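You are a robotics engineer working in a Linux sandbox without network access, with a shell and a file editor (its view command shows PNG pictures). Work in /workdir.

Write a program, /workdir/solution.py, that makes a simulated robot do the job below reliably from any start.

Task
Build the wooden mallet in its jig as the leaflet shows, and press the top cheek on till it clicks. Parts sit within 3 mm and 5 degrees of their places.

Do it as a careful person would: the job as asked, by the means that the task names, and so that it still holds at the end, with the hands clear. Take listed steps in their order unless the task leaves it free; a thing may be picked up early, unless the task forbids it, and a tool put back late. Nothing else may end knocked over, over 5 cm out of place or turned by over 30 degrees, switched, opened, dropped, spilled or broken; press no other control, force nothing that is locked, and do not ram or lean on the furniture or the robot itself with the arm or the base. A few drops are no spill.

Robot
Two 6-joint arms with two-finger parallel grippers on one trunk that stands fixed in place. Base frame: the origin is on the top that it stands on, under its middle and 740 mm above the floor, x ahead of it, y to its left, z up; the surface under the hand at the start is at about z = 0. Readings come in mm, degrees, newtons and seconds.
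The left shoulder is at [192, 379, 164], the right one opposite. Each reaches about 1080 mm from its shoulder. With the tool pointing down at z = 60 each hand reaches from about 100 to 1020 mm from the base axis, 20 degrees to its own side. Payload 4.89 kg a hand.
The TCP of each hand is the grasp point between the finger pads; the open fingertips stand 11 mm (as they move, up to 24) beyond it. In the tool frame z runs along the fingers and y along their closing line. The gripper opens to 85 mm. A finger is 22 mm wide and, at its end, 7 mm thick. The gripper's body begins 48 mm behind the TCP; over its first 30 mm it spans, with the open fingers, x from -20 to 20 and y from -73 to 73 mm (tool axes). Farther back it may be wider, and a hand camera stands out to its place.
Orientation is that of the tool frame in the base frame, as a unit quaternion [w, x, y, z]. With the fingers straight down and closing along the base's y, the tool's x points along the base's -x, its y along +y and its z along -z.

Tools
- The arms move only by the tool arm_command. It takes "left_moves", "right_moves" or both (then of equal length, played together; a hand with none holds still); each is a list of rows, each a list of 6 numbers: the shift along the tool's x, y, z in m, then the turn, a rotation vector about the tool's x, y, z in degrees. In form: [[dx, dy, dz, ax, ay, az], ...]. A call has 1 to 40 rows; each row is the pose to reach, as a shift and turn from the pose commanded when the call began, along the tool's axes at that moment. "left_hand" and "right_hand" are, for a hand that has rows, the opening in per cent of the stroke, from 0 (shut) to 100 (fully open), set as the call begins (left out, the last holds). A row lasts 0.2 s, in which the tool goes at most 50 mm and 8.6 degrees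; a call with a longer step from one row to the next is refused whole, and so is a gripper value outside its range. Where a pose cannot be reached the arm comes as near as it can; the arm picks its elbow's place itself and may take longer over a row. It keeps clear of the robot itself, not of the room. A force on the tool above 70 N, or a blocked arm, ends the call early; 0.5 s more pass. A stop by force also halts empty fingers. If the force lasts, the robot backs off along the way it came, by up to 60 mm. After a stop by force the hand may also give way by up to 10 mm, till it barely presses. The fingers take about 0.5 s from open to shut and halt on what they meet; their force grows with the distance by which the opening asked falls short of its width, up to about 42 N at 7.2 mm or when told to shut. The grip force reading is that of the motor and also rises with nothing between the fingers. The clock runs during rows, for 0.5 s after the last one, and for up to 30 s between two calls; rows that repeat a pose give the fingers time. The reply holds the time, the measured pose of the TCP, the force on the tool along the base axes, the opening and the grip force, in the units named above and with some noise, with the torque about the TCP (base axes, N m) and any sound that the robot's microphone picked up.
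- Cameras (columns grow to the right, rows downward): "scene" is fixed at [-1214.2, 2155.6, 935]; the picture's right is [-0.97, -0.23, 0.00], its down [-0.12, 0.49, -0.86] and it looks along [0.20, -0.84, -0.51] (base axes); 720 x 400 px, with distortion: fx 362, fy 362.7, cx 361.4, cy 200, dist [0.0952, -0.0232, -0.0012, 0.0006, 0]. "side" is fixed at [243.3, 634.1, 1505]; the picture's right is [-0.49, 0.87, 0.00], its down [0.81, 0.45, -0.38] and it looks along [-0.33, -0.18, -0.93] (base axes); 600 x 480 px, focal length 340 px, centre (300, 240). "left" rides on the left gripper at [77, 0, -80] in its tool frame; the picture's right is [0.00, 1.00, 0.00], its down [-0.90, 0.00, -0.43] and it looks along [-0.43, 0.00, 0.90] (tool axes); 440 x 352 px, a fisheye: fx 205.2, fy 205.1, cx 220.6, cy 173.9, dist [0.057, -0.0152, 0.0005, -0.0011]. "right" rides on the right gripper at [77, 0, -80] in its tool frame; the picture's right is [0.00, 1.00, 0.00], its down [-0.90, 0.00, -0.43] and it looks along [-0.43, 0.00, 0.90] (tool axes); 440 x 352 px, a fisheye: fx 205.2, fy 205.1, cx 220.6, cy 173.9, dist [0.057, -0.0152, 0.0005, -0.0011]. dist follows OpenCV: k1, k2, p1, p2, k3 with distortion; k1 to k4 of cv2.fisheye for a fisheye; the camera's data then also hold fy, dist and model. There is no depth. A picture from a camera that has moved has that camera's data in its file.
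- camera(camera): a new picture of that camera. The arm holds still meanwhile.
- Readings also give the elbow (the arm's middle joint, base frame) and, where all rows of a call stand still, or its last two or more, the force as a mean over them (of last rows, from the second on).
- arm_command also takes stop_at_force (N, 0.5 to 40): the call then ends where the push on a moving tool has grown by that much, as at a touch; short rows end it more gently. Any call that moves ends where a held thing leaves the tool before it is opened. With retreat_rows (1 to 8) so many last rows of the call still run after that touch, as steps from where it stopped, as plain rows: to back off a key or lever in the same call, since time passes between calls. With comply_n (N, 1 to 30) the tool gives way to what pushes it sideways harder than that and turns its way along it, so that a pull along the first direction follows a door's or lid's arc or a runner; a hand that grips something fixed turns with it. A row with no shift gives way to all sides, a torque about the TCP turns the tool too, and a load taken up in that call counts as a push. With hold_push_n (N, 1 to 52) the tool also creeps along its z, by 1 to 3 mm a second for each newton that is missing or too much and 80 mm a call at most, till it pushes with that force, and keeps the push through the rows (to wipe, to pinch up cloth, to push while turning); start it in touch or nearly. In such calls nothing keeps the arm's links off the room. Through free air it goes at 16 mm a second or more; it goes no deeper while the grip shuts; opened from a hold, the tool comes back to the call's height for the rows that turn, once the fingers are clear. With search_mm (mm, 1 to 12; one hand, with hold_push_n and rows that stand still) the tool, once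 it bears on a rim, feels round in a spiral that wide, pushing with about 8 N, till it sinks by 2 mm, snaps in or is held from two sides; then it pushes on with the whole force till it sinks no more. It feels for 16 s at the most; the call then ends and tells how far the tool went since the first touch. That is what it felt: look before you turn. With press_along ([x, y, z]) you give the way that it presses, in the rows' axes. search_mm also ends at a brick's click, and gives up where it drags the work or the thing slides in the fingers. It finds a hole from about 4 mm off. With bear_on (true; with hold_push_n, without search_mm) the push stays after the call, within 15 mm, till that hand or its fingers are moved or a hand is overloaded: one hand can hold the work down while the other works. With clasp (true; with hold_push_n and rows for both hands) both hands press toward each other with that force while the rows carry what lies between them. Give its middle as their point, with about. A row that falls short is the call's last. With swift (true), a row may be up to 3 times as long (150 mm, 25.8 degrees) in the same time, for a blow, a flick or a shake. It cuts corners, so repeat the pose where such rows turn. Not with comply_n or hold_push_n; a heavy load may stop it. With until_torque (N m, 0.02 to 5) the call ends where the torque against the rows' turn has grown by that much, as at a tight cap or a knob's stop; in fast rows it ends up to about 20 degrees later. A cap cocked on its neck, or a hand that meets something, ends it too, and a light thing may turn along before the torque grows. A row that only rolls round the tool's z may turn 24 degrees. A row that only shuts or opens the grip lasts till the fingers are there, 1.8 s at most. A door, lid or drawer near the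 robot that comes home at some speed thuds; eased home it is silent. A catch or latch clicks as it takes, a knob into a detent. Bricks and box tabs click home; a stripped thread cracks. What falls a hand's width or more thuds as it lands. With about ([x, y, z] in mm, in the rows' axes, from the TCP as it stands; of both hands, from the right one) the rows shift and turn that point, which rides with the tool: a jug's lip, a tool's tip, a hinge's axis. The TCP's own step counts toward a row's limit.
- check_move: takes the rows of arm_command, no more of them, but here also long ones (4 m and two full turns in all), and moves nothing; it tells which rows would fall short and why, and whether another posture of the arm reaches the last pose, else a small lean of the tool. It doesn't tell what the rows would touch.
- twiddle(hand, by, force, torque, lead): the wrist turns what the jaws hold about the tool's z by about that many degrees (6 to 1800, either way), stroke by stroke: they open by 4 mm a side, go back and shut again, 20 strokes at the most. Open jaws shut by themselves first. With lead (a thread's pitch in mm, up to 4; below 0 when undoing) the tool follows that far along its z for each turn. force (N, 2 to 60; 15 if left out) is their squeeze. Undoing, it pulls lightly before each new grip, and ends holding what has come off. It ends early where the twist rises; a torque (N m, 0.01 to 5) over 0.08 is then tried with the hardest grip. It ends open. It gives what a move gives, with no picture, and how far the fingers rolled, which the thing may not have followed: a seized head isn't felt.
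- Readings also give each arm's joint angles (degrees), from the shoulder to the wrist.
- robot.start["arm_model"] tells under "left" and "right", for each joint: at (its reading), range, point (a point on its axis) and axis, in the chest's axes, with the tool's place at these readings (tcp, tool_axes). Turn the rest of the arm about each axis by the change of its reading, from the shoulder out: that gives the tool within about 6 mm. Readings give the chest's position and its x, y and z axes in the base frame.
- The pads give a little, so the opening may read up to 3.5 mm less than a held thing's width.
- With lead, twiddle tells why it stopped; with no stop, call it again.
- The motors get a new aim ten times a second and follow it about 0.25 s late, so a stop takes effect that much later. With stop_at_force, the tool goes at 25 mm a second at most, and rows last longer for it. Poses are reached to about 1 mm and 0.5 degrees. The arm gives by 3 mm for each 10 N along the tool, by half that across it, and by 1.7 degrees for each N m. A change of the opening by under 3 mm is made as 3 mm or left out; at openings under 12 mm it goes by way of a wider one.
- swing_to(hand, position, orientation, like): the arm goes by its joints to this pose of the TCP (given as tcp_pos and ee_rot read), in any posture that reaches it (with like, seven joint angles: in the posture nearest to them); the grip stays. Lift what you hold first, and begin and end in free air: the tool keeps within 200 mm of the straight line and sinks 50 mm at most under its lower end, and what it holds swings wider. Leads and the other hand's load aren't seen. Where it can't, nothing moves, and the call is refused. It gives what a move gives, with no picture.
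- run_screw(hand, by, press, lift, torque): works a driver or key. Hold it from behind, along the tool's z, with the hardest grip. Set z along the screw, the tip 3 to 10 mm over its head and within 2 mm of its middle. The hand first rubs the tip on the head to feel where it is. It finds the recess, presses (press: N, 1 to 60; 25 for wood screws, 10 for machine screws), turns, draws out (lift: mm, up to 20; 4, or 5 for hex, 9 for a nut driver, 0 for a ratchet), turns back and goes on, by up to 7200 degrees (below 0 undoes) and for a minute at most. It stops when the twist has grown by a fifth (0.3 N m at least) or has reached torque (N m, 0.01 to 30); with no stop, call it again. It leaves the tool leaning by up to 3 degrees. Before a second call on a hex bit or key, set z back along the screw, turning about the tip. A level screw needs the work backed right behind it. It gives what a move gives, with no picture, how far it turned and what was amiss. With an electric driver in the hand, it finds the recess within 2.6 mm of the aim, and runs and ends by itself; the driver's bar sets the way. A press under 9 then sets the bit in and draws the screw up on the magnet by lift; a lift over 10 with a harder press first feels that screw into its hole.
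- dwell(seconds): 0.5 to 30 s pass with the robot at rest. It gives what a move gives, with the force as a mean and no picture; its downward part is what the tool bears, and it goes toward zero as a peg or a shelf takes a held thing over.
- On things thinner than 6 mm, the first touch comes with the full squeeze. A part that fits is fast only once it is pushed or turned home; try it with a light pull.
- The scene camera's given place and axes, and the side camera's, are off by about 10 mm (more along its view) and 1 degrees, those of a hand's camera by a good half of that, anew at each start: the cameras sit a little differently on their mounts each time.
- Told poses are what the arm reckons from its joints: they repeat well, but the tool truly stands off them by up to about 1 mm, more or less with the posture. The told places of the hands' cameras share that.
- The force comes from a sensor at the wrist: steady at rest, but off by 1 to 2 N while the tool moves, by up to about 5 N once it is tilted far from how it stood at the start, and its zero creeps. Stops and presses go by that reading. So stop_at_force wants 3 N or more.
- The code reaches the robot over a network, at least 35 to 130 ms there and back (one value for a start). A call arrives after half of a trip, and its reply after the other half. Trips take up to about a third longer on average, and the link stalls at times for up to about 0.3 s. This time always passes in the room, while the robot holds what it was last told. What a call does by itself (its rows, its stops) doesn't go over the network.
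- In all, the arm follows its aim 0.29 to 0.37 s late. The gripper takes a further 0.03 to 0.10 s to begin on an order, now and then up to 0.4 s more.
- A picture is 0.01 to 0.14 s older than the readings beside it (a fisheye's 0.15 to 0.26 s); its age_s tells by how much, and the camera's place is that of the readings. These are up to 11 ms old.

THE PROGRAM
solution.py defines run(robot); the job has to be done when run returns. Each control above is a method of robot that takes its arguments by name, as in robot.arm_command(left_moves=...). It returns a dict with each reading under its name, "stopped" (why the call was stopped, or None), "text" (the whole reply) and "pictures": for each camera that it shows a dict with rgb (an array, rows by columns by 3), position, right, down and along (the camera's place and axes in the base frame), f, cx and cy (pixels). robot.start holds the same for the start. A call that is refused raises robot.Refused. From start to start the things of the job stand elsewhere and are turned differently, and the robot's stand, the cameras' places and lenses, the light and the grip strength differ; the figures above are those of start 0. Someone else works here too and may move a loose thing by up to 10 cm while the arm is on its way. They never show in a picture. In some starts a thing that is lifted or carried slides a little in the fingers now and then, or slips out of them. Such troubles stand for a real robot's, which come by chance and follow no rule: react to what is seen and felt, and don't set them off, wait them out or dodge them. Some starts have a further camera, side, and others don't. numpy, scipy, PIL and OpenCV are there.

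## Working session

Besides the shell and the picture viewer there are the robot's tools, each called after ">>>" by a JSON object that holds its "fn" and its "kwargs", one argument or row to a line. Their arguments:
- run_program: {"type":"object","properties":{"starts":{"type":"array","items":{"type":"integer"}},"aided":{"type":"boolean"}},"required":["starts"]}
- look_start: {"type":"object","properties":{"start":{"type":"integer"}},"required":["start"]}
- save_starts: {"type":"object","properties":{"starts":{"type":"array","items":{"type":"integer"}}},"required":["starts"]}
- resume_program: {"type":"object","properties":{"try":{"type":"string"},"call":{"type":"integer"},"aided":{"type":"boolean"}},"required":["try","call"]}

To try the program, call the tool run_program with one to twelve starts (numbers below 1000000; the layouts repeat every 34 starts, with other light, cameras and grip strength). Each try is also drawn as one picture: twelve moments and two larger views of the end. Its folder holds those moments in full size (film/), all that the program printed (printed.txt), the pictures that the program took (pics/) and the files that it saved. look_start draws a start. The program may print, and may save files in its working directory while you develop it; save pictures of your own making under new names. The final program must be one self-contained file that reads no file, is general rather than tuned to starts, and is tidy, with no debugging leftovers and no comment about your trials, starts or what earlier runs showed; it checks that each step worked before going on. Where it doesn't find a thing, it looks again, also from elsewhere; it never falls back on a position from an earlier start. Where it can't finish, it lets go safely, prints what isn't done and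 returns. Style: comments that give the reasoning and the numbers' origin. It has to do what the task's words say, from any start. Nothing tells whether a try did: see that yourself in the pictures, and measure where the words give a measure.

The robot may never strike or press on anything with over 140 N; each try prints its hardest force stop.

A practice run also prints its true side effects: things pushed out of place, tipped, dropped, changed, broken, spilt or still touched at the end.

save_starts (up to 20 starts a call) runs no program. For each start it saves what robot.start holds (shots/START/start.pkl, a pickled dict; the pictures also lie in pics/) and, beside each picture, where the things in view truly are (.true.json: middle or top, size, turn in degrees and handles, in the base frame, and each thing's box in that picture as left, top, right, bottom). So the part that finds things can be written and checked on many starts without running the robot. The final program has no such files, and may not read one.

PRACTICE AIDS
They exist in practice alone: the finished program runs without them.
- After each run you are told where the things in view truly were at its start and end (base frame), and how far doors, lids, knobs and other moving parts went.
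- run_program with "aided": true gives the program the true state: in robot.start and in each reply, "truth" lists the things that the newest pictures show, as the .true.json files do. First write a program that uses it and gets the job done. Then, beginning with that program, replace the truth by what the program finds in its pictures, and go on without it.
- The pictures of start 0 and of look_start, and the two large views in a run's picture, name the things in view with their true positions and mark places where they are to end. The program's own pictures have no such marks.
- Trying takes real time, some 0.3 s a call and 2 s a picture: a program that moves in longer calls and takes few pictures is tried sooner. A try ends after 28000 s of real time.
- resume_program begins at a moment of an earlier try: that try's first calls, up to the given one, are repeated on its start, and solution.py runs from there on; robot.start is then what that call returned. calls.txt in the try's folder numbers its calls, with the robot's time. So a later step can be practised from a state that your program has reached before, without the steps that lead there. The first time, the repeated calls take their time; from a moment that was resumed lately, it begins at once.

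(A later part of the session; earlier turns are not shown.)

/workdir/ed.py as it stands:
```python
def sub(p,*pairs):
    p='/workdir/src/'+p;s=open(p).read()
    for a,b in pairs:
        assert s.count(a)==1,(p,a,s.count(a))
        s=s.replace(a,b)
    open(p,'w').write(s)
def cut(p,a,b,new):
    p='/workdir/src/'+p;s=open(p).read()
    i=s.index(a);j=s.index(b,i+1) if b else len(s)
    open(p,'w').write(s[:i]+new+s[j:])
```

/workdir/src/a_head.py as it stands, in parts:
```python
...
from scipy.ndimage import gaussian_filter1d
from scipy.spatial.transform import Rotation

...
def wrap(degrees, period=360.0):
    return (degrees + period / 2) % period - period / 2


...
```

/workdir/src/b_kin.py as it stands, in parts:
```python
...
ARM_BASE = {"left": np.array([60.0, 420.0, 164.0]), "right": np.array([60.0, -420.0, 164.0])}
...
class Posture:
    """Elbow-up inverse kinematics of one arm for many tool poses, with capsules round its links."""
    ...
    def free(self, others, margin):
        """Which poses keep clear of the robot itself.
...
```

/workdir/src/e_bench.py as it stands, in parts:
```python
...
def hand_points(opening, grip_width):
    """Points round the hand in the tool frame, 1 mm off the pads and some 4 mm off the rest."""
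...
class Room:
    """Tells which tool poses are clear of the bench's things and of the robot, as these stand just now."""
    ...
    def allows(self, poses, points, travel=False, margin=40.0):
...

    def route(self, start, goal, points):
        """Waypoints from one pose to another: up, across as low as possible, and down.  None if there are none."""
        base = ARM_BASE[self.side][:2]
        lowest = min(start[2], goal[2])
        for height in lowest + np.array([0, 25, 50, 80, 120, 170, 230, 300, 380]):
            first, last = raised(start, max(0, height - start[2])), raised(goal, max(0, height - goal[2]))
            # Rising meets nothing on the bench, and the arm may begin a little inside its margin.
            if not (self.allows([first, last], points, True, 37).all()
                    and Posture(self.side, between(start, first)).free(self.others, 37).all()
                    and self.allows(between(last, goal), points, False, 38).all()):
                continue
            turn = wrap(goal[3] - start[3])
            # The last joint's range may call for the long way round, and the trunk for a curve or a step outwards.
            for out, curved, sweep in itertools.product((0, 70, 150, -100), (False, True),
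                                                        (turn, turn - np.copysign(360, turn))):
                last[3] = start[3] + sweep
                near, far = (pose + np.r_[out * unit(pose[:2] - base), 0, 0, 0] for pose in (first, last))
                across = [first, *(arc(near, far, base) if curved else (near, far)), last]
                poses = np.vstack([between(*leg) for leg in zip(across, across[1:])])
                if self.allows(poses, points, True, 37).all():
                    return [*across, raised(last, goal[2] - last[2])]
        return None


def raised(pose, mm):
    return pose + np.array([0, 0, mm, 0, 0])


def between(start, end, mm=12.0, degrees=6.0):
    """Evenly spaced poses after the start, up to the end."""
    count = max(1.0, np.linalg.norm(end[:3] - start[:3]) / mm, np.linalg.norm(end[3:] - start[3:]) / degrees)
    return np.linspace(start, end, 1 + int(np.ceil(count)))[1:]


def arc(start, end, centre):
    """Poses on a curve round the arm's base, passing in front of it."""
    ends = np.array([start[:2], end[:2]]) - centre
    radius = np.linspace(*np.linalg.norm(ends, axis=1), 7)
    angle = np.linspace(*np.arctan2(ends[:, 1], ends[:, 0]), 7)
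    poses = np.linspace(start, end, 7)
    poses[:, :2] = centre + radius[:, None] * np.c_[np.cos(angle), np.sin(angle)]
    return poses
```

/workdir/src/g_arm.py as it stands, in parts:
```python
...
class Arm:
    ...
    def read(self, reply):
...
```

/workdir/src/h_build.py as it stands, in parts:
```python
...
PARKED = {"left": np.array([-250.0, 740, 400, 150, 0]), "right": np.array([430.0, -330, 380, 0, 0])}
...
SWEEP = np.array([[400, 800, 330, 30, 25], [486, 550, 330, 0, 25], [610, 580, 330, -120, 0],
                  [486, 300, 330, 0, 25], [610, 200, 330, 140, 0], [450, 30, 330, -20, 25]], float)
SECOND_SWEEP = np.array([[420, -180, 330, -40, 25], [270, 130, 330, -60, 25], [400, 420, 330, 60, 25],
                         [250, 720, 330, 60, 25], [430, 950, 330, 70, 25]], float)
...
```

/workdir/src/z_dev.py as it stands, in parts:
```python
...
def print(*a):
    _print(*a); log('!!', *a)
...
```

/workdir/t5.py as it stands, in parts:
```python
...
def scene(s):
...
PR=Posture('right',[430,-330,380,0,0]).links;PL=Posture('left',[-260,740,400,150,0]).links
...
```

```bash
cd /workdir; cat src/h_build.py src/z_dev.py
```

```text
# ---------------------------------------------------------------------------
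# Getting about and finding things

# Out of the other arm's way, and above everything on the bench.
PARKED = {"left": np.array([-250.0, 740, 400, 150, 0]), "right": np.array([430.0, -330, 380, 0, 0])}
# Views of the bench from above its tallest things; the two by the wall look down along the leaflets' faces.
SWEEP = np.array([[400, 800, 330, 30, 25], [486, 550, 330, 0, 25], [610, 580, 330, -120, 0],
                  [486, 300, 330, 0, 25], [610, 200, 330, 140, 0], [450, 30, 330, -20, 25]], float)
SECOND_SWEEP = np.array([[420, -180, 330, -40, 25], [270, 130, 330, -60, 25], [400, 420, 330, 60, 25],
                         [250, 720, 330, 60, 25], [430, 950, 330, 70, 25]], float)
BENCH = ((-20, 620), (-320, 1000))
SURE = 0.6  # a part's likeness is 0.7 to 0.98 where it is, and under 0.5 where it is not


class Workshop:
    """The arms, and what is known of the things round them."""

    def __init__(self, robot):
        self.left, self.right = Arm(robot, "left"), Arm(robot, "right")
        self.arm = self.left  # the one at work; the other is parked
        self.bodies = {}
        self.built = []  # the names of the parts that are in place
        self.clutter = np.full(CELLS.shape[:2], TALLEST, np.float32)
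        self.held = None  # the body in the hand
        self.in_hand = None  # its frame in the tool's

    def partner(self, arm):
        return self.right if arm is self.left else self.left

    def others(self, *names):
        return [body for name, body in self.bodies.items() if name not in names]

    def room(self, arm=None, without=None):
        """The room that an arm has once the other one is parked."""
        arm = arm or self.arm
        side = self.partner(arm).side
        standing = self.others(without, self.held and self.held.name)
        return Room(arm.side, self.clutter, standing, Posture(side, PARKED[side]).links)

    def outline(self):
        """Points round the hand and what it holds, in the tool frame."""
        points = hand_points(self.arm.width, self.arm.width)
        return np.vstack([points, load_points(self.held.name, self.in_hand)]) if self.held else points

    def travel(self, goal):
        """Goes to the pose by a clear way.  Returns False if there is none."""
        way = self.room().route(self.arm.pose, goal, self.outline())
        if way is None:
            log("   no way", self.arm.pose, goal)  # DEV
            return False
        if not self.arm.follow(way) or np.linalg.norm(self.arm.pose[:3] - goal[:3]) > 6:
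            raise Setback(f"the arm did not get to its goal ({self.arm.stopped})")
        return True

    def go(self, goal):
        if not self.travel(goal):
            raise Setback("there is no clear way")

    def use(self, arm):
        if arm is not self.arm:
            self.go(PARKED[self.arm.side])
            self.arm = arm
        if not arm.camera.calibrated:
            self.calibrate([])

    def snap(self):
        picture = self.arm.picture(self.partner(self.arm).links)
        if self.held:
            self.held.pose = self.arm.tool @ self.in_hand
        dump(self, picture)  # DEV
        return picture

    def views(self, point, distance, turns=(0,), tilt=25.0):
        """Pictures of a point from as near the wished poses as the room allows.

        The turns count from the direction in which the arm reaches out.
        """
        pictures = []
        bearing = np.degrees(np.arctan2(*(point - ARM_BASE[self.arm.side])[1::-1]))
        wishes = itertools.product((1, 1.2, 1.5, 1.9), (0, 20, -20, 45, -45, 75, -75, 110, -110), (tilt, 40, 10, 0))
        wishes = np.array(sorted(wishes, key=lambda wish: 100 * wish[0] + abs(wish[1]) / 2 + abs(wish[2] - tilt)))
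        # The point goes 8 degrees off the camera's axis, into the free field ahead of the fingers.
        aims = [77, 0, -80] + distance * wishes[:, :1] * [-0.30, 0, 0.954]
        for turn in turns:
            poses = np.c_[np.zeros((len(wishes), 3)), bearing + turn + wishes[:, 1], wishes[:, 2]]
            poses[:, :3] = point - (tool_frames(poses)[:, :3, :3] @ aims[..., None])[..., 0]
            if any(self.travel(pose) for pose in poses[self.room().allows(poses, self.outline(), True, 42)][:6]):
                pictures.append(self.snap())
        return pictures

    def sweep(self, poses):
        return [self.snap() for pose in poses if self.travel(pose)]

    def survey(self):
        """Finds the jig, the parts, and what else stands in the way."""
        for arm in (self.left, self.right):
            arm.follow([raised(arm.pose, max(0, 340 - arm.pose[2]))])
        self.right.follow([PARKED["right"]])
        pictures = []
        for poses in (SWEEP, SECOND_SWEEP):
            pictures += self.sweep(poses)
            if "jig" in self.bodies or self.recognise_jig(pictures):
                self.recognise(pictures, BENCH)
            if len(self.bodies) == len(SHAPES):
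                break
        if "jig" not in self.bodies:
            raise Failure("the jig is not to be seen")
        self.clutter = clutter_from(pictures, self.others())
        self.calibrate(pictures)

    def recognise_jig(self, pictures):
        """The jig is big enough to be found while the camera's mount is still unknown; it then gives the mount."""
        camera, trials = self.arm.camera, []
        for jig in TopView(pictures, BOARD_TOP, BENCH, 5).candidates("jig", 3, turn_step=3):
            camera.mount = np.eye(4)
            fit([jig], pictures, (9, 7, 5, 3, 2, 1.5), camera=camera)
            trials.append((support(jig, pictures), jig, camera.mount))
        score, jig, mount = max(trials, key=lambda trial: trial[0], default=(0, None, None))
        log("jig", [round(t[0], 2) for t in trials])  # DEV
        camera.mount = mount if score > SURE else np.eye(4)
        if score > SURE:
            self.bodies["jig"] = jig
        return score > SURE

    def calibrate(self, pictures):
        """Fits the camera's mount to views of the jig from several sides and heights."""
        jig, camera = self.bodies["jig"], self.arm.camera
        saddle, head = apply(jig.pose, [[0, -200, BOARD_TOP], [0, 0, BOARD_TOP]])
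        play = LYING if self.arm is self.left else LYING / 50  # the left camera has settled the jig's place
        if not pictures:
            pictures = self.views(saddle, 340, (-50, 0, 50))
            fit([jig], pictures, (12, 9, 7, 5, 3, 2), play, self.others("jig"), camera)
        pictures += self.views(saddle, 180, (-40, 30))
        if self.arm is self.left:
            pictures += self.views(head, 180, (-70, 0, 70))
        fit([jig], pictures, (4, 3, 2, 1.5, 1.5), play, self.others("jig"), camera)
        score = support(jig, pictures, self.others("jig"))
        log("calibrated", score, jig.place, heading(jig.pose), difference(np.eye(4), camera.mount))  # DEV
        if score < SURE:
            camera.mount = np.eye(4)
            raise Setback(f"the {self.arm.side} camera's views of the jig do not agree")
        camera.calibrated = True

    def recognise(self, pictures, area):
        """Enters the loose parts that the pictures show in the area, and returns their names."""
        names = [name for name in STEPS if name not in self.built]
        top, known, trials = TopView(pictures, THICK, area, 2), self.others(*names), []
        for name in names:
            for body in top.candidates(name, 8 if "block" in name else 6, taken=known):
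                fit([body], pictures, (5, 3, 2, 1.5), others=known)
                trials.append((likeness(body, pictures, known), body))
        found = []
        for score, body in sorted(trials, key=lambda trial: -trial[0]):
            if score > SURE and body.name not in found and not overlap(body, known):
                log("  ", body.name, score, body.place, heading(body.pose))  # DEV
                self.bodies[body.name] = body
                known.append(body)
                found.append(body.name)
        return found

    def search(self, name):
        """Looks for a part round the place where it was last known, then over the whole bench."""
        self.arm.set_fingers(85)
        last = self.bodies.pop(name, None)
        if last:
            x, y, _ = last.place
            pictures = self.views(np.array([x, y, 0]), 290, (-35, 35))
            if pictures and name in self.recognise(pictures, ((x - 200, x + 200), (y - 200, y + 200))):
                return
        self.use(self.left)
        pictures = []
        for poses in (SWEEP, SECOND_SWEEP):
            pictures += self.sweep(poses)
            if name in self.recognise(pictures, BENCH):
                return
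        raise Failure(f"the {name} is not to be seen")


# ---------------------------------------------------------------------------
# The job

# How far above its place a part first meets what it goes into: stops, pegs, or the gap between the blocks.
ENTRY = {"pegged cheek": 8.0, "far block": 30.0, "near block": 30.0, "handle": THICK, "top cheek": 11.0}


class Builder(Workshop):
    """Carries out the leaflet's steps."""

    def build(self):
        self.survey()
        for name in STEPS:
            self.build_in(name)
        self.press()

    def build_in(self, name):
        lost = name not in self.bodies
        for _ in range(10):
            try:
                if self.held:
                    self.put_aside()
                if lost:
                    self.search(name)
                    lost = False
                if self.advance(self.bodies[name]):
                    self.built.append(name)
                    return
            except Setback as setback:
                print(f"{name}: {setback}")
                lost = not self.still_held()
                if lost:
                    self.let_go()
        raise Failure(f"the {name} would not go in")

    def advance(self, body):
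        """Builds the part in and returns True, or else moves it to where it can be better gripped."""
        name, jig = body.name, self.bodies["jig"]
        choices = Grip.choices(name)
        room = self.room(self.left, without=name)
        finals = sorted(((grip, turn) for turn, goal in enumerate(goals(name, jig.pose))
                         for grip in usable(room, [grip for grip in choices if grip.firm], goal)),
                        key=lambda final: final[0].cost)
        picks = usable(self.room(self.left), choices, body.pose)
        for grip, turn in [final for final in finals if final[0] in picks][:12]:
            goal = goals(name, jig.pose)[turn]
            if passable(room, name, grip, body.pose, goal):
                log(name, "direct", tool_pose(grip.tool), grip.opening)  # DEV
                self.use(self.left)
                head = self.sight(name, grip.at(goal), grip.opening)
                if not self.take(body, grip):
                    return False
                self.seat(goals(name, head)[turn], grip)
                return True
        for arm in (self.left, self.right):
            picks = usable(self.room(arm), choices, body.pose)[:10]
            grip, spot = self.find_spot(arm, body, picks, [grip for grip, _ in finals[:16]])
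            if grip:
                log(name, "relay", arm.side, tool_pose(grip.tool), grip.opening, spot[:3, 3], heading(spot))  # DEV
                self.use(arm)
                if self.take(body, grip):
                    self.put_down(spot)
                return False
        raise Failure(f"neither hand can get at the {name}")

    def find_spot(self, arm, body, picks, finals):
        """One of the grips and a free spot on the mat for it, from which one of the final grips can go on."""
        room, left_room = self.room(arm, body.name), self.room(self.left, body.name)
        free = widen(room.tight, 22) == 0
        spots = np.array(list(itertools.product(range(120, 560, 25), range(-200, 900, 25), range(-180, 180, 20))))
        effort = (np.linalg.norm(spots[:, :2] - body.place[:2], axis=1)
                  + np.linalg.norm(spots[:, :2] - self.bodies["jig"].place[:2], axis=1) / 2
                  + abs(wrap(spots[:, 2] - heading(body.pose))) / 2)
        for x, y, yaw in spots[effort.argsort()] if picks else ():
            spot = frame(x, y, 0, yaw)
            if not free[cell_of(apply(spot, body.shape.rim))].all():
                continue
            # Two grips must do for the next step, so that it still works if the part lands a little off.
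            if len(usable(left_room, finals, spot, margin=50)) >= min(2, len(finals)):
                for grip in usable(room, picks, spot)[:3]:
                    if passable(room, body.name, grip, body.pose, spot):
                        return grip, spot
        return None, None

    def sight(self, name, pose, opening):
        """The head's frame, measured in the very posture that will bring the part, so that the arm's errors cancel."""
        names = (["jig"] if name == "pegged cheek" else ["pegged cheek"] if "block" in name
                 else ["far block", "near block"])
        self.arm.set_fingers(85)
        jig = self.bodies["jig"]
        head = apply(jig.pose, [0, 0, pose[2]])
        self.go(raised(pose, RISE + 10))
        pictures = [self.snap()]
        if name == "handle":
            pictures = self.views(head - THICK * UP, 170, (0,))
        marks = [Body(mark, self.bodies[mark].pose) for mark in names]
        fit(marks, pictures, (3, 2, 1.5), LYING / 10, self.others(*names))
        for mark in marks:
            log("  mark", mark.name, support(mark, pictures, self.others(mark.name)), mark.place, heading(mark.pose))  # DEV
        if len(marks) == 1:
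            centre, yaw = marks[0].place, heading(marks[0].pose)
        else:
            line = marks[0].place - marks[1].place
            centre, yaw = (marks[0].place + marks[1].place) / 2, np.degrees(np.arctan2(line[1], line[0]))
        return frame(*centre[:2], 0, heading(jig.pose) + wrap(yaw - heading(jig.pose), 180))

    def take(self, body, grip):
        """Picks the part up.  Returns False if a last look at it calls for another plan."""
        arm, others = self.arm, self.others(body.name)
        arm.set_fingers(85)
        self.go(raised(grip.at(body.pose), RISE))
        picture, planned = self.snap(), body.pose
        fit([body], [picture], (8, 5, 3, 2, 1.5), others=others)
        score = likeness(body, [picture], others)
        log("  over", score, difference(planned, body.pose))  # DEV
        if score < SURE:
            body.pose = planned
            raise Setback("it is not where it was")
        if abs(difference(planned, body.pose)).max() > 3:
            return False
        pose = grip.at(body.pose)
        arm.set_fingers(grip.opening)
        arm.follow([raised(pose, 35)])
        if not arm.shift(pose[:3], stop_at_force=8) and arm.pose[2] > pose[2] + 2:
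            raise Setback("the fingers met something on their way down")
        arm.set_fingers(0)
        log("  gripped", arm.width - grip.width, arm.force, arm.pose - pose)  # DEV
        if not grip.width - 4.5 < arm.width < grip.width + 3:
            raise Setback(f"the fingers shut to {arm.width:.0f} mm")
        self.held, self.in_hand, self.grip = body, np.linalg.inv(arm.tool) @ body.pose, grip
        self.measure_hold(fresh=True)
        if not arm.rise(25):
            raise Setback("it did not come up")
        return True

    def still_held(self):
        return bool(self.held) and self.arm.width > self.grip.width - 5

    def measure_hold(self, fresh=False):
        """Measures how the part sits in the fingers.

        The pads fix its sideways place and its yaw; between them it can only slide and pitch.
        """
        if not self.still_held():
            raise Setback("it slipped out of the fingers")
        picture, body, others = self.snap(), self.held, self.others(self.held.name)
        lengthwise = body.name == "handle" or self.grip.turn % 180
        order = [1, 0, 2, 4, 3, 5] if lengthwise else slice(None)
        slid = Body(body.name, body.pose)
        if fresh:
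            fit([body], [picture], (4, 3, 2, 1.5), np.array([0.03, 2, 0.03, 0.01, 0.01, 2])[order], others)
            slid.pose = body.pose
        fit([slid], [picture], (14, 9, 5, 3, 2, 1.5), np.array([8, 0.05, 8, 0.02, 8, 0.02])[order], others)
        change = difference(body.pose, slid.pose)
        scores = [support(b, [picture], others) for b in (body, slid)]
        log("  hold", fresh, np.array(scores), change, self.arm.width, true_hold(self))  # DEV
        if not fresh and abs(change).max() > 1.2 and scores[1] > scores[0] + 0.08:
            body.pose = slid.pose
        self.in_hand = np.linalg.inv(self.arm.tool) @ body.pose

    def carrying(self, part_pose):
        """The tool pose that brings the held part to this pose."""
        return tool_pose(part_pose @ np.linalg.inv(self.in_hand))

    def seat(self, goal, grip):
        """Lowers the held part into its place, and lets go of it there."""
        arm, body = self.arm, self.held
        entry = ENTRY[body.name]
        # The handle is tightest at its waist; the other parts are aimed by their middle.
        key = np.array([0, 84, 0] if body.name == "handle" else [0, 0, 0])
        for _ in range(3):
            self.go(raised(self.carrying(goal), entry + 25))
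            self.measure_hold()
            arm.follow([raised(self.carrying(goal), entry + 3)], 10, stop_at_force=8)
            self.measure_hold()
            miss = apply(goal, key) - apply(arm.tool @ self.in_hand, key)
            home = arm.pose[:3] + miss * [1, 1, 0] + (goal[2, 3] - body.place[2]) * UP
            arm.shift(home + (entry + 1) * UP + OFFSET, stop_at_force=8)
            arm.shift(home - 4 * UP + OFFSET, 4, stop_at_force=12)
            log("  down", arm.pose[:3] - home, (arm.pose - self.carrying(goal))[3:])  # DEV
            if arm.pose[2] > home[2] + 2.5 and self.still_held():
                arm.push_down(12, 2, search_mm=3.5)
                log("  searched", arm.pose[:3] - home, arm.force)  # DEV
                arm.shift(np.r_[arm.pose[:2], home[2] - 4], 4, stop_at_force=12)
                log("  down", arm.pose[:3] - home)  # DEV
            if arm.pose[2] < home[2] + 2.5 and self.still_held():
                break
            arm.rise(home[2] + entry + 8 - arm.pose[2])
        else:
            raise Setback("it does not go in")
        self.let_go()
        body.pose = goal
        picture = self.snap()
        seen = Body(body.name, goal)
        fit([seen], [picture], (5, 3, 2, 1.5), others=self.others(body.name))
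        log("  placed", support(seen, [picture], self.others(body.name)), difference(goal, seen.pose))  # DEV

    def let_go(self):
        """Opens just enough to clear the part, and rises."""
        arm = self.arm
        if self.held:
            self.held.pose = arm.tool @ self.in_hand
            self.held = None
            arm.set_fingers(self.grip.opening)
        elif arm.width < 60:
            arm.set_fingers(arm.width + 10)
        arm.rise(RISE)

    def put_down(self, spot):
        body = self.held
        self.go(raised(self.carrying(spot), 25))
        self.measure_hold()
        self.arm.shift(self.carrying(spot)[:3] - 8 * UP, 5, stop_at_force=6)
        self.let_go()
        body.pose = spot

    def put_aside(self):
        """Sets the held part down on the mat, to take it afresh."""
        grip, spot = self.find_spot(self.arm, self.held, [self.grip], [self.grip])
        if not grip:
            raise Failure(f"there is nowhere to set the {self.held.name} down")
        self.put_down(spot)

    def press(self):
        arm, cheek = self.arm, self.bodies["top cheek"]
        arm.set_fingers(0)
        for tilt in (0, 8, 15, 20, 25):
            tool = tool_frames([0, 0, 0, 0, tilt])
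            tip = apply(cheek.pose, [0, 0, THICK])
            pose = np.r_[tip - apply(tool, [-11 * (tilt > 0), 0, fingertip(0)]), 0, tilt]
            if self.room(arm, "top cheek").allows([pose, raised(pose, 40)], self.outline(), margin=43).all():
                break
        self.go(raised(pose, 30))
        arm.shift(pose[:3] - 3 * UP, 5, stop_at_force=5)
        log("touch", arm.pose - pose, arm.force)  # DEV
        for force in (20, 35, 50):
            arm.push_down(force, 10)
            log("press", force, arm.pose - pose, arm.force)  # DEV
        arm.rise(RISE)
        arm.set_fingers(85)
        self.views(cheek.place, 200)


def run(robot):
    builder = Builder(robot)
    try:
        builder.build()
    except (Failure, Setback) as failure:
        print("Not done:", failure)


import pickle as _pk
np.set_printoptions(precision=2, suppress=True, linewidth=200)
_shots = [0]
_calls = [0]
OFFSET = np.zeros(3)
_log = open('log.txt', 'w')
def log(*a):
    _log.write(' '.join(str(round(float(x), 2) if isinstance(x, (float, np.floating)) else x) for x in a) + '\n'); _log.flush()
_print = print
def print(*a):
    _print(*a); log('!!', *a)
def note(arm, reply):
    _calls[0] += 1
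    text = reply.get('text', '')
    for line in text.splitlines()[1:]:
        if not line.startswith(('left', 'right', 'chest', 't:', 'truth')) and 'changed by as much' not in line and reply is not arm.robot.start:
            log('    >', reply.get('t'), line[:260])
def dump(b, p):
    arm = b.arm
    d = dict(side=arm.side, rgb=p.rgb.astype(np.uint8), focal=p.focal, centre=p.centre, dist=p.distortion, told=p.told, tool=p.tool, width=arm.width, links=p.links,
             mount=arm.camera.mount.copy(), bodies={k: v.pose.copy() for k, v in b.bodies.items()}, held=b.held and b.held.name, truth=arm.truth, built=list(b.built))
    _pk.dump(d, open(f'shot{_shots[0]:03d}.pkl', 'wb'))
    _log.write(f'[{_shots[0]}]'); _shots[0] += 1
def true_hold(b):
    T = b.arm.truth
    if not T: return ''
    T = T['things'] if isinstance(T, dict) else T
    c = apply(b.held.pose, {'pegged cheek': (0, 0, 24.5), 'far block': (-5.9, 0, 9.5), 'near block': (5.9, 0, 9.5)}.get(b.held.name, (0, 0, 9.5)))
    t = min(T, key=lambda t: np.linalg.norm(np.array(t['centre']) - c))
    return f"true {(np.array(t['centre']) - c) @ b.held.pose[:3, :3]} tilt {t.get('tilt')}"
```

```bash
cd /workdir; cat dev.py ed.py lg.sh t5.py truth.py t6.py; ls runs shots; cat runs/010_start1/log.txt | head -120
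```

```text
import pickle,glob,sys,time
exec(''.join(open(f'/workdir/src/{n}.py').read() for n in sorted(x[13:-3] for x in glob.glob('/workdir/src/[a-s]_*.py'))))
from mont import sheet
log=print
np.set_printoptions(precision=2,suppress=True,linewidth=150)
def mkpics(o,cams=None):
    cams=cams or {'left':Camera(),'right':Camera()}
    return [Picture(r['pic'],cams[r['side']],r['tool'],r['width'],[(a[0],b[0],c) for a,b,c in Posture(r['side'],tool_pose(r['tool'])).trunk]) for r in o],cams
def overlay(pic,bodies,k=2,crop=None,reach=2):
    im=cv2.resize(pic.rgb.astype(np.uint8),None,fx=k,fy=k,interpolation=cv2.INTER_CUBIC)
    for b in bodies:
        m=Match(pic,b,bodies,reach,True)
        if not m.count:continue
        for u,f,o in zip(pic.project(apply(b.pose,m.points)),m.found,m.offset):
            cv2.circle(im,tuple(np.rint(((u+.5)*k-.5)*8).astype(int)),8,(0,255,255) if f and abs(o)<.8 else (255,0,255) if f else (255,0,0),-1,cv2.LINE_AA,3)
    return im if crop is None else im[crop[1]*k:crop[3]*k,crop[0]*k:crop[2]*k]
def load(run,k):
    d=pickle.load(open(f'/workdir/runs/{run}/shot{k:03d}.pkl','rb'));cam=Camera();cam.mount=d['mount']
    T=d['told'];p=Picture(dict(rgb=d['rgb'],f=d['focal'][0],fy=d['focal'][1],cx=d['centre'][0],cy=d['centre'][1],dist=d['dist'],right=T[:3,0],down=T[:3,1],along=T[:3,2],position=T[:3,3]),cam,d['tool'],d['width'],d['links'])
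    p.width=d['width'];p.held=d['held'];p.truth=d['truth']
    return p,{n:Body(n,q) for n,q in d['bodies'].items()}
def show(run,ks,cols=3,k=1,crop=None,ov=True,name='m1.png'):
    ims=[]
    for i in ks:
        p,B=load(run,i);im=overlay(p,list(B.values()) if ov else [],k,crop).copy();cv2.putText(im,str(i),(5,20),0,.6,(255,255,0),2);ims.append(im)
    sheet(ims,cols,name)
def sub(p,*pairs):
    p='/workdir/src/'+p;s=open(p).read()
    for a,b in pairs:
        assert s.count(a)==1,(p,a,s.count(a))
        s=s.replace(a,b)
    open(p,'w').write(s)
def cut(p,a,b,new):
    p='/workdir/src/'+p;s=open(p).read()
    i=s.index(a);j=s.index(b,i+1) if b else len(s)
    open(p,'w').write(s[:i]+new+s[j:])
#!/bin/bash
# lg.sh run [from] [to]
sed -E 's/ +/ /g; s/\[ /[/g; s/ \]/]/g; s/\.0*([] ])/\1/g' /workdir/runs/$1/log.txt | sed -n "${2:-1},${3:-999}p" | cut -c1-${W:-170}
from truth import *
def scene(s):
    T=things(s);B=bodies_of(T);cl=np.zeros(CELLS.shape[:2],np.float32)
    sl=[t['centre'][1] for t in T if t['name'].startswith('new sand')]
    jy=sl[0]+490 if sl else 265 if s==7 else None
    if jy is None: jy=round((B['handle'].place[1]+115-65)/100)*100+65
    B['jig']=Body('jig',frame(272,jy))
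    cl[np.linalg.norm(CELLS-[260,jy-490],axis=-1)<26]=84
    cl[(abs(CELLS[...,0]-290)<120)&(abs(CELLS[...,1]-jy+810)<140)]=250
    L=[t for t in T if t['name']=='mallet leaflet']
    x,y,yaw=(*L[0]['centre'][:2],L[0]['yaw']+90) if L else (max(570,B['handle'].place[0]+165),jy-150,0)
    q=(CELLS-[x,y])@frame(yaw=yaw)[:2,:2]
    cl=np.maximum(cl,np.where(abs(q[...,1])<215,np.clip((q[...,0]+100)*2.5,0,280),0)).astype(np.float32)
    cl[CELLS[...,0]<-50]=280;cl[np.linalg.norm(CELLS-[60,420],axis=-1)<150]=0
    return B,cl
PR=Posture('right',[430,-330,380,0,0]).links;PL=Posture('left',[-260,740,400,150,0]).links
if __name__=='__main__':
  G={n:Grip.choices(n) for n in STEPS}
  d=lambda g:f"t{tool_pose(g.tool)[4]:.0f}"+('' if g.firm else 'S' if g.tool[2,3]>33 else 'X')+('' if g.opening-g.width>10 else 'n')
  for s in range(34):
    B,cl=scene(s);o=[];t=time.time()
    for n in STEPS:
        room=Room('left',cl,B.values(),PR);pick=usable(room,G[n],B[n].pose)
        rest=[b for k,b in B.items() if k!=n];room2=Room('left',cl,rest,PR)
        fin=[g for goal in goals(n,B['jig']) for g in usable(room2,pick,goal) if g.firm]
        anyg=usable(room2,G[n],goals(n,B['jig'])[0])
        if fin:o.append(d(min(fin,key=lambda g:g.cost)))
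        else:
            pr=usable(Room('right',cl,B.values(),PL),G[n],B[n].pose)
            o.append(f"[L:{d(pick[0]) if pick else '-'} R:{d(pr[0]) if pr else '-'} G:{d(anyg[0]) if anyg else '-'}]")
        B[n]=Body(n,goals(n,B['jig'])[0])
    print(s,B['jig'].place[1],*o)
from dev import *
import json
def things(s):
    th={}
    for f in glob.glob(f'shots/{s}/pics/*.true.json'):
        for t in json.load(open(f))['things']:th[(t['name'],tuple(t['centre']))]=t
    return list(th.values())
def bodies_of(T):
    B={}
    for t in T:
        x,y,z=t['centre'];n=t['name'];yaw=t['yaw']+90
        if n.startswith('pegged'):B['pegged cheek']=Body('pegged cheek',frame(x,y,0,yaw))
        if n.startswith('smooth'):B['top cheek']=Body('top cheek',frame(x,y,0,yaw))
        if n=='mallet handle':B['handle']=Body('handle',frame(x,y,0,yaw))
        if 'core' in n:
            k='far block' if t['tilt']<90 else 'near block'
            B[k]=Body(k,frame(x,y,0,yaw)@frame(5.9 if k[0]=='f' else -5.9))
    return B
if __name__=='__main__':
    for s in (0,7,9,20,12):
        print(s,[(t['name'],t['centre'],t['size'],t['yaw']) for t in things(s) if 'sleeve' in t['name'] or 'leaf' in t['name']])
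    print({k:(b.place,heading(b.pose)) for k,b in bodies_of(things(0)).items()})
from dev import *
import os
def truth_off(p,b):
    T=p.truth;T=T['things'] if isinstance(T,dict) else T
    c=apply(b.pose,{'pegged cheek':(0,0,24.5),'far block':(-5.9,0,9.5),'near block':(5.9,0,9.5)}.get(b.name,(0,0,9.5)))
    t=min(T,key=lambda t:np.linalg.norm(np.array(t['centre'])-c))
    return (np.array(t['centre'])-c)@b.pose[:3,:3],min(t['tilt'],180-t['tilt'])
if __name__=='__main__':
  for r in sys.argv[1:]:
    ref=None;last=-9
    for k in range(len(glob.glob(f'runs/{r}/shot*.pkl'))):
        p,B=load(r,k)
        if not p.held:continue
        b=B[p.held]
        if k!=last+1:ref=np.linalg.inv(p.tool)@b.pose
        last=k;b.pose=p.tool@ref;o=[x for x in B.values() if x is not b];t=time.time()
        s,pose=slid_pose(b,p,o);d=difference(b.pose,pose);b.pose=pose;ref=np.linalg.inv(p.tool)@pose
        e,tl=truth_off(p,b)
        print(r[9:],k,p.held[:4],f'{s:.2f}',d.round(1),'err',e.round(1),f'{lean(pose):.0f}/{tl}',f'{time.time()-t:.1f}s' if k<14 else '')
runs:
003_start0
004_start0
005_start0
006_start0
007_start0
007_start20
007_start7
007_start9
008_start0
009_start0
010_start1
010_start10
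010_start2
010_start3

shots:
0
1
10
11
12
13
14
15
16
17
18
19
2
20
21
22
23
24
25
26
27
28
29
3
30
31
32
33
4
5
6
7
8
9
[0][1][2][3][4][5]jig [np.float64(0.57), np.float64(0.91), np.float64(0.31)]
   pegged cheek 0.85 [238.41 599.09  -0.  ] -28.92
   near block 0.85 [384.66 184.18  -0.  ] -15.04
   handle 0.85 [403.44 414.76  -0.  ] 11.05
   far block 0.83 [356.2  706.91  -0.  ] 176.15
   top cheek 0.82 [242.1  107.42  -0.  ] -50.8
[6][7][8][9][10]calibrated 0.86 [272.15 465.19  -0.  ] -0.07 [-0.16 -1.93  3.99  0.06  0.28 -0.31]
pegged cheek direct [ 3.41  0.   25.17 -0.   15.  ] 72.0
[11]  mark jig 0.85 [272.28 465.17  -0.  ] -0.13
[12]  over 0.9 [-0.69 -0.5  -0.    0.    0.    0.12]
  gripped 0.1 [-0.4 -0.9  3.3] [ 0.45  0.36 -0.06 -0.17  0.08]
[13]  hold True [0.68 0.84] [-0.08  0.03 -0.88 -0.   -0.39 -0.  ] 58.1 true [-0.96 -0.09  0.51] tilt 0
[14]  hold False [0.43 0.34] [-4.56  0.   -2.41  0.   -1.12  0.  ] 58.1 true [-0.15  0.04  0.42] tilt 0
[15]  hold False [0.26 0.16] [ 1.96  0.   12.5  -0.   -0.44 -0.  ] 58.1 true [-0.55 -0.16  0.32] tilt 0
  down [ 0.58  0.19 -0.32] [ 0.13 -0.26]
[16]  placed 0.63 [ 0.03  0.31 -0.    0.    0.    0.13]
far block direct [-1.19  0.   25.17 -0.   15.  ] 72.0
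[17]  mark pegged cheek 0.69 [272.34 465.25  12.  ] 0.06
[18]  over 0.78 [ 0.01 -0.39  0.    0.    0.    0.11]
  gripped 0.1 [-0.2  0.   0.7] [ 0.1  -0.02  0.53 -0.19 -0.05]
[19]  hold True [0.78 0.78] [-0.02 -0.    0.13  0.   -0.48  0.  ] 58.1 true [ 0.11 -0.07  0.5 ] tilt 0
[20]  hold False [0.85 0.89] [ 0.28 -0.01 -0.11  0.   -0.15 -0.  ] 58.1 true [ 0.15  0.13 -0.21] tilt 0
[21]  hold False [0.78 0.37] [ 4.91 -0.   -5.56  0.    9.87 -0.  ] 58.1 true [ 0.22  0.7  -0.1 ] tilt 0
  down [ 0.34  0.07 -0.1 ] [0.28 0.  ]
[22]  placed 0.92 [ 0.37  0.24  0.   -0.   -0.    0.06]
near block direct [ 9.21  0.   25.56 -0.   20.  ] 72.0
[23]  mark pegged cheek 0.74 [272.73 465.62  12.  ] -0.03
[24]  over 0.91 [ 0.13 -0.39  0.    0.   -0.   -0.13]
  gripped 0.1 [ 0.5  0.  -0.1] [-0.58 -0.35  0.14  0.07  0.13]
[25]  hold True [0.72 0.41] [ 2.05 -0.   -2.66 -0.   11.03  0.  ] 58.1 true [-0.29 -0.18  0.51] tilt 180
[26]  hold False [0.54 0.37] [ 2.65  0.   -4.31 -0.    8.19  0.  ] 58.1 true [ 0.14 -0.19  0.61] tilt 180
[27]  hold False [0.67 0.39] [ 2.66  0.   -3.99 -0.    8.57  0.  ] 58.1 true [-0.06 -0.46 -0.19] tilt 180
  down [ 0.45  0.2  28.48] [-0.31 -0.1 ]
    > 162.7 the left tool went since the first touch: [-1.5, -1.9, 0.2]
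    > 162.7 stopped in row 2 (left hand): it sank and bears again, or is held from two sides; the commanded pose is now the measured one
  searched [-1.05 -1.8  -0.02] [ 1.   1.3 -0.2]
  down [-0.95 -1.6  -0.22]
[28]  placed 0.94 [-1.53 -1.87  0.    0.   -0.   -0.35]
handle direct [ -0.    -7.47  29.35 -90.    25.  ] 42.05
[29][30]  mark far block 0.81 [316.28 464.47  31.  ] 0.18
  mark near block 0.84 [226.11 464.04  31.  ] -0.56
[31]  over 0.72 [-0.52 -1.29  0.    0.   -0.   -0.04]
  gripped 0.85 [ 1.3 -0.1  1.5] [-0.1   0.54  0.56  0.04 -0.06]
[32]  hold True [0.91 0.97] [-0.   -0.51  0.07  0.95 -0.    0.  ] 28.9 true [-0.07  1.61 -0.5 ] tilt 0
[33]  hold False [0.8  0.83] [ 0.04  0.59 -0.69  0.82  0.   -0.01] 28.9 true [-0.32  1.56 -0.21] tilt 0
[34]  hold False [0.6  0.66] [ 0.05 -0.59 -0.69  1.45  0.   -0.01] 28.9 true [0.48 1.25 0.19] tilt 0
  down [-0.21 -0.1  -0.19] [-0.19  0.15]
[35]  placed 0.94 [-0.21  0.27  0.   -0.   -0.   -0.17]
top cheek direct [ 3.41  0.   25.17 -0.   15.  ] 72.0
[36]  mark far block 0.91 [317.26 464.29  31.  ] 0.17
  mark near block 0.83 [225.96 463.72  31.  ] 0.08
[37]  over 0.94 [ 0.36 -0.82  0.   -0.   -0.   -0.42]
  gripped 0.1 [0.7 0.1 0.4] [-0.33 -0.06  0.33 -0.06  0.11]
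[38]  hold True [0.94 0.95] [-0.13 -0.   -0.1   0.   -0.03  0.  ] 58.1 true [-0.1   0.55  0.5 ] tilt 0
[39]  hold False [0.71 0.77] [-0.04 -0.03 -0.56  0.   -0.03  0.  ] 58.1 true [ 0.45 -0.1  -0.5 ] tilt 0
[40]  hold False [0.49 0.39] [-3.17 -0.    4.55  0.    7.1  -0.  ] 58.1 true [ 0.35 -0.31  0.  ] tilt 0
    > 233.5 heard: snap
  down [0.25 0.25 0.4 ] [-0.14 -0.16]
[41]  placed 0.49 [ 0.51  0.13  0.   -0.   -0.   -0.14]
touch [-0.1  -0.   -0.32 -0.23  0.06] [ 0.1 -0.3  1.2]
press 20 [ 0.3   0.2  -0.52 -0.34  0.06] [-4.3 -3.  19.5]
press 35 [ 0.6   0.7  -0.72 -0.34  0.06] [-8.7 -5.2 35. ]
press 50 [ 0.6   0.7  -0.92 -0.36  0.06] [-12.3  -5.2  50.4]
[42]
```

View /workdir/start0/pics/000_side.png

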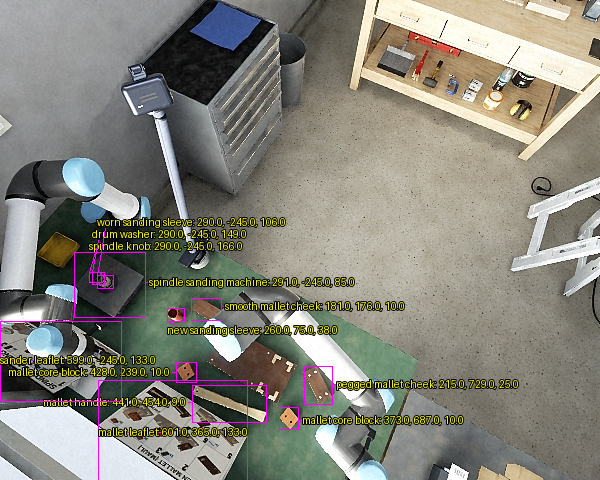

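View /workdir/runs/010_start1/film.png

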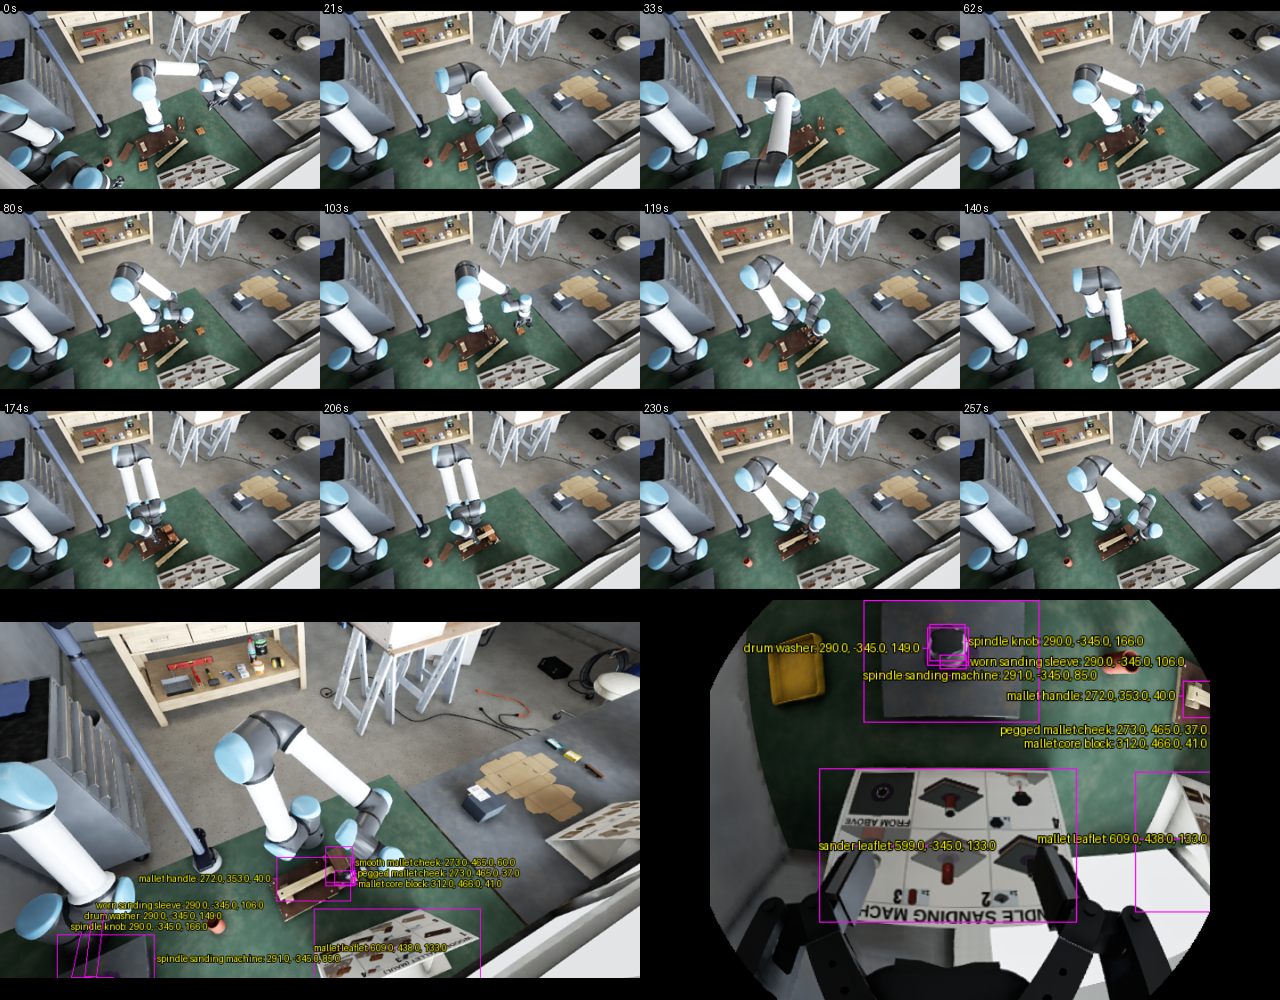

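```bash
cd /workdir; cat > /tmp/e.py <<'EOF'
from ed import *
cut('e_bench.py','    def route(self, start, goal, points):','def raised(pose, mm):','''    def route(self, start, goal, points):
        """Waypoints from one pose to another: up out of the clutter, across, and down.  None if there are none."""
        ends = []
        for pose in (start, goal):
            # With the yaw counted from the arm's bearing, no leg runs into the end of the last joint's range.
            bearing = Posture(self.side, pose).bearing[0]
            pose = np.r_[pose[:3], bearing + wrap(pose[3] - bearing), pose[4]]
            column = raised(pose, np.arange(0, 400, 8))
            roomy = self.allows(column, points, True, 37)
            if not roomy.any():
                return None
            ends.append(column[:roomy.argmax() + 1])
        up, down = ends[0], ends[1][::-1]
        # Rising meets nothing on the bench, and the arm may begin a little inside its margin.
        if not (Posture(self.side, up).free(self.others, 37)[1:].all() and self.allows(down, points, False, 38).all()):
            return None
        across = self.crossing(up[-1], down[0], points)
        return across and [*across, down[-1]]

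    def crossing(self, first, last, points):
        """The shortest chain of straight legs over a random scatter of clear poses; low ones are preferred."""
        def straight(one, other):
            return self.allows(between(one, other), points, True, 37).all()

        if straight(first, last):
            return [first, last]
        scatter = self.scatter(first, last)
        stones = np.vstack([first, last, scatter[self.allows(scatter, points, True, 40)]])
        spaced = stones * [1, 1, 1, 3, 3]  # a degree takes about as long as 3 mm
        cost = np.linalg.norm(spaced[:, None] - spaced, axis=-1)
        near = cost <= np.sort(cost, 1)[:, [min(14, len(stones) - 1)]]
        cost *= (near | near.T) * (1 + (stones[:, 2:3] + stones[:, 2]) / 400)
        tested = set()
        while len(tested) < 400:
            onward = dijkstra(cost, indices=1, return_predecessors=True)[1]
            if onward[0] < 0:
                break
            chain = [0]
            while chain[-1] != 1:
                chain.append(onward[chain[-1]])
            legs = set(zip(chain, chain[1:]))
            for one, other in legs - tested:
                if not straight(stones[one], stones[other]):
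                    cost[one, other] = cost[other, one] = 0
            tested |= legs
            if all(cost[leg] for leg in legs):
                way, ahead = [first], stones[chain[1:]]
                while len(ahead):  # leave out the stones that can be skipped
                    reach = next(k for k in range(len(ahead))[::-1] if k == 0 or straight(way[-1], ahead[k]))
                    way, ahead = [*way, ahead[reach]], ahead[reach + 1:]
                return way
        return None

    def scatter(self, first, last, count=500):
        """Random poses about the curve that leads from one pose to the other round the arm's base."""
        random, base = np.random.default_rng(0), ARM_BASE[self.side][:2]
        ends = np.array([first, last])
        out = ends[:, :2] - base
        ends[:, :2] = np.c_[np.linalg.norm(out, axis=1), np.arctan2(out[:, 1], out[:, 0])]
        poses = ends[0] + np.clip(random.uniform(-0.3, 1.3, (count, 1)), 0, 1) * (ends[1] - ends[0])
        noise = random.normal(size=(count, 5)) * random.uniform(0.1, 1, (count, 1)) * [160, 0.25, 200, 40, 12]
        noise[:, 2] = abs(noise[:, 2])
        poses += noise
        poses[:, :2] = base + poses[:, :1] * np.c_[np.cos(poses[:, 1]), np.sin(poses[:, 1])]
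        return poses


''')
cut('e_bench.py','def arc(start, end, centre):',None,'')
sub('e_bench.py',('return pose + np.array([0, 0, mm, 0, 0])','return pose + np.multiply.outer(mm, [0, 0, 1, 0, 0])'))
sub('a_head.py',('from scipy.spatial.transform','from scipy.sparse.csgraph import dijkstra\nfrom scipy.spatial.transform'))
s=open('/workdir/src/e_bench.py').read().rstrip()+'\n';open('/workdir/src/e_bench.py','w').write(s)
EOF
PYTHONPATH=. python3 /tmp/e.py
cat > t7.py <<'EOF'
from t5 import *
B,cl=scene(2);pts=hand_points(85,85)
room=Room('left',cl,B.values(),PR)
for g in [*SWEEP,*SECOND_SWEEP,PARKED['left']]:
    t=time.time();w=room.route(np.array([235,465,117,0,18.]),g,pts);print(g,None if w is None else len(w),f'{time.time()-t:.1f}', np.array(w).round()[1:-2].tolist() if w else '')
B,cl=scene(10);room=Room('right',cl,B.values(),PL)
t=time.time();print(np.array(room.route(np.array([349,359,67,-5,40.]),np.array([106,205,84,79,8.]),pts)),time.time()-t)
rng=np.random.default_rng(1)
for side,oth in(('left',PR),('right',PL)):
  room=Room(side,cl,B.values(),oth)
  P=rng.uniform([80,-200,60,-180,-15],[600,900,200,180,40],(3000,5));P=P[room.allows(P,pts,False,41)&room.allows(raised(P,30),pts,False,41)]
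  ok=[];tt=[]
  for a,b in zip(P[:60],P[60:120]):
    t=time.time();w=room.route(a,b,pts);tt.append(time.time()-t);ok.append(w is not None)
    if w is None:print('fail',side,a,b,f'{tt[-1]:.1f}')
  print(side,np.mean(ok),np.mean(tt),np.max(tt))
EOF
python3 t7.py; nproc
```

```text
[400. 800. 330.  30.  25.] None 0.0 
[486. 550. 330.   0.  25.] None 0.0 
[ 610.  580.  330. -120.    0.] None 0.0 
[486. 300. 330.   0.  25.] None 0.0 
[610. 200. 330. 140.   0.] None 0.0 
[450.  30. 330. -20.  25.] None 0.0 
[ 420. -180.  330.  -40.   25.] None 0.0 
[270. 130. 330. -60.  25.] None 0.0 
[400. 420. 330.  60.  25.] None 0.0 
[250. 720. 330.  60.  25.] None 0.0 
[430. 950. 330.  70.  25.] None 0.0 
[-250.  740.  400.  150.    0.] None 0.0 
[[349.   359.    83.    -5.    40.  ]
 [325.58 193.42 160.44  41.46  10.32]
 [106.   205.    84.    79.     8.  ]
 [106.   205.    84.    79.     8.  ]] 0.13150930404663086
fail left [ 586.55  -12.77  145.93 -166.13   -9.96] [594.86 773.94 199.89 163.31  21.71] 0.0
fail left [ 485.98 -177.81   83.1   -68.05   14.26] [374.05 831.17  62.63 131.64  37.94] 0.0
left 0.9666666666666667 0.10411574840545654 0.34113502502441406
right 1.0 0.06288249890009562 0.22859454154968262
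2
```

```bash
cd /workdir; cat > /tmp/t.py <<'EOF'
from t5 import *
B,cl=scene(2);pts=hand_points(85,85)
room=Room('left',cl,B.values(),PR)
print(B['jig'].place)
col=raised(np.array([235,465,117,0,18.]),np.arange(-60,200,16))
for m in (41,39,37,33,25):print(m,Posture('left',col).free(room.others,m)*1)
print(room.allows(col,pts,True,25)*1)
for p in ([ 586.55,  -12.77,  145.93, -166.13,   -9.96],[594.86, 773.94, 199.89, 163.31,  21.71],[ 485.98, -177.81,   83.1,  -68.05,  14.26], [374.05, 831.17,  62.63, 131.64,  37.94]):
  col=raised(np.array(p),np.arange(0,400,16));print(Posture('left',col).free(room.others,37)*1,room.allows(col,pts,True,25)*1)
EOF
PYTHONPATH=. python3 /tmp/t.py; grep -a -B8 -m1 'no way' runs/010_start2/log.txt | cut -c1-200
```

```text
[43]  hold False [0.35 0.45] [ 0.    1.58  3.83 -0.7   0.   -0.  ] 28.7 true [-0.11 -0.24  0.42] tilt 0
[44]  hold False [0.4  0.66] [ 0.04 -1.27 -1.09  1.77  0.    0.01] 28.7 true [-0.29 -1.89 -4.05] tilt 1
  down [0.53 0.3  2.67] [-0.13 -1.64]
    > 257.8 the left tool went since the first touch: [-0.7, 0.4, -2.0]
  searched [-0.47  0.5   0.47] [-1.4  3.   7.3]
  down [-0.27  0.5   0.27]
[45]  placed 0.93 [ 0.13  0.03  0.   -0.   -0.    0.08]
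top cheek relay right [ -1.77   0.    24.34 180.     8.  ] 72.0 [120. 200.   0.] -80.0
[46][47]   no way [337.7  319.1  244.4  -35.15  25.15] [196.24 337.94 244.02 199.89  25.  ]Traceback (most recent call last):
  File "/tmp/t.py", line 1, in <module>
    from t5 import *
  File "/workdir/t5.py", line 1, in <module>
    from truth import *
  File "/workdir/truth.py", line 1, in <module>
    from dev import *
  File "/workdir/dev.py", line 2, in <module>
    exec(''.join(open(f'/workdir/src/{n}.py').read() for n in sorted(x[13:-3] for x in glob.glob('/workdir/src/[a-s]_*.py'))))
    ~~~~^^^^^^^^^^^^^^^^^^^^^^^^^^^^^^^^^^^^^^^^^^^^^^^^^^^^^^^^^^^^^^^^^^^^^^^^^^^^^^^^^^^^^^^^^^^^^^^^^^^^^^^^^^^^^^^^^^^^^^
  File "<string>", line 4, in <module>
ModuleNotFoundError: No module named 'cv2'
```

```bash
cd /workdir; cat > py <<'EOF'
#!/bin/bash
cd /workdir; PYTHONPATH=/workdir:$PYTHONPATH exec python3 "$@"
EOF
chmod +x py; ./py /tmp/t.py
```

```text
[272. 565.   0.]
41 [1 1 1 0 0 0 0 0 0 0 0 0 0 0 0 0 0]
39 [1 1 1 1 0 0 0 0 0 0 0 0 0 0 0 0 0]
37 [1 1 1 1 0 0 0 0 0 0 0 0 0 0 0 0 0]
33 [1 1 1 1 1 0 0 0 0 0 0 0 0 0 0 0 0]
25 [1 1 1 1 1 1 1 1 1 1 1 1 1 1 1 1 1]
[1 1 1 1 1 1 1 1 1 1 1 1 1 1 1 1 1]
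[1 1 1 1 1 1 1 1 1 1 1 1 1 1 1 1 1 1 1 1 0 0 0 0 0] [0 0 0 0 0 0 0 0 0 0 0 0 0 0 0 0 0 0 0 0 0 0 0 0 0]
[1 1 1 1 1 1 1 1 1 1 1 1 1 1 1 1 1 1 1 1 1 1 1 1 1] [1 1 1 1 1 1 1 1 1 1 1 1 1 1 1 1 1 1 1 1 1 1 1 1 1]
[1 1 1 1 0 0 0 0 0 0 0 0 0 0 0 0 0 0 0 0 0 0 0 0 0] [0 0 0 0 0 0 0 0 0 0 1 1 1 1 1 1 0 0 0 0 0 0 0 0 0]
[1 1 1 1 1 1 1 1 1 1 1 1 1 1 1 1 1 1 1 1 1 1 1 1 1] [1 1 1 1 1 1 1 1 1 1 1 1 1 1 1 1 1 1 1 1 1 1 1 1 1]
```

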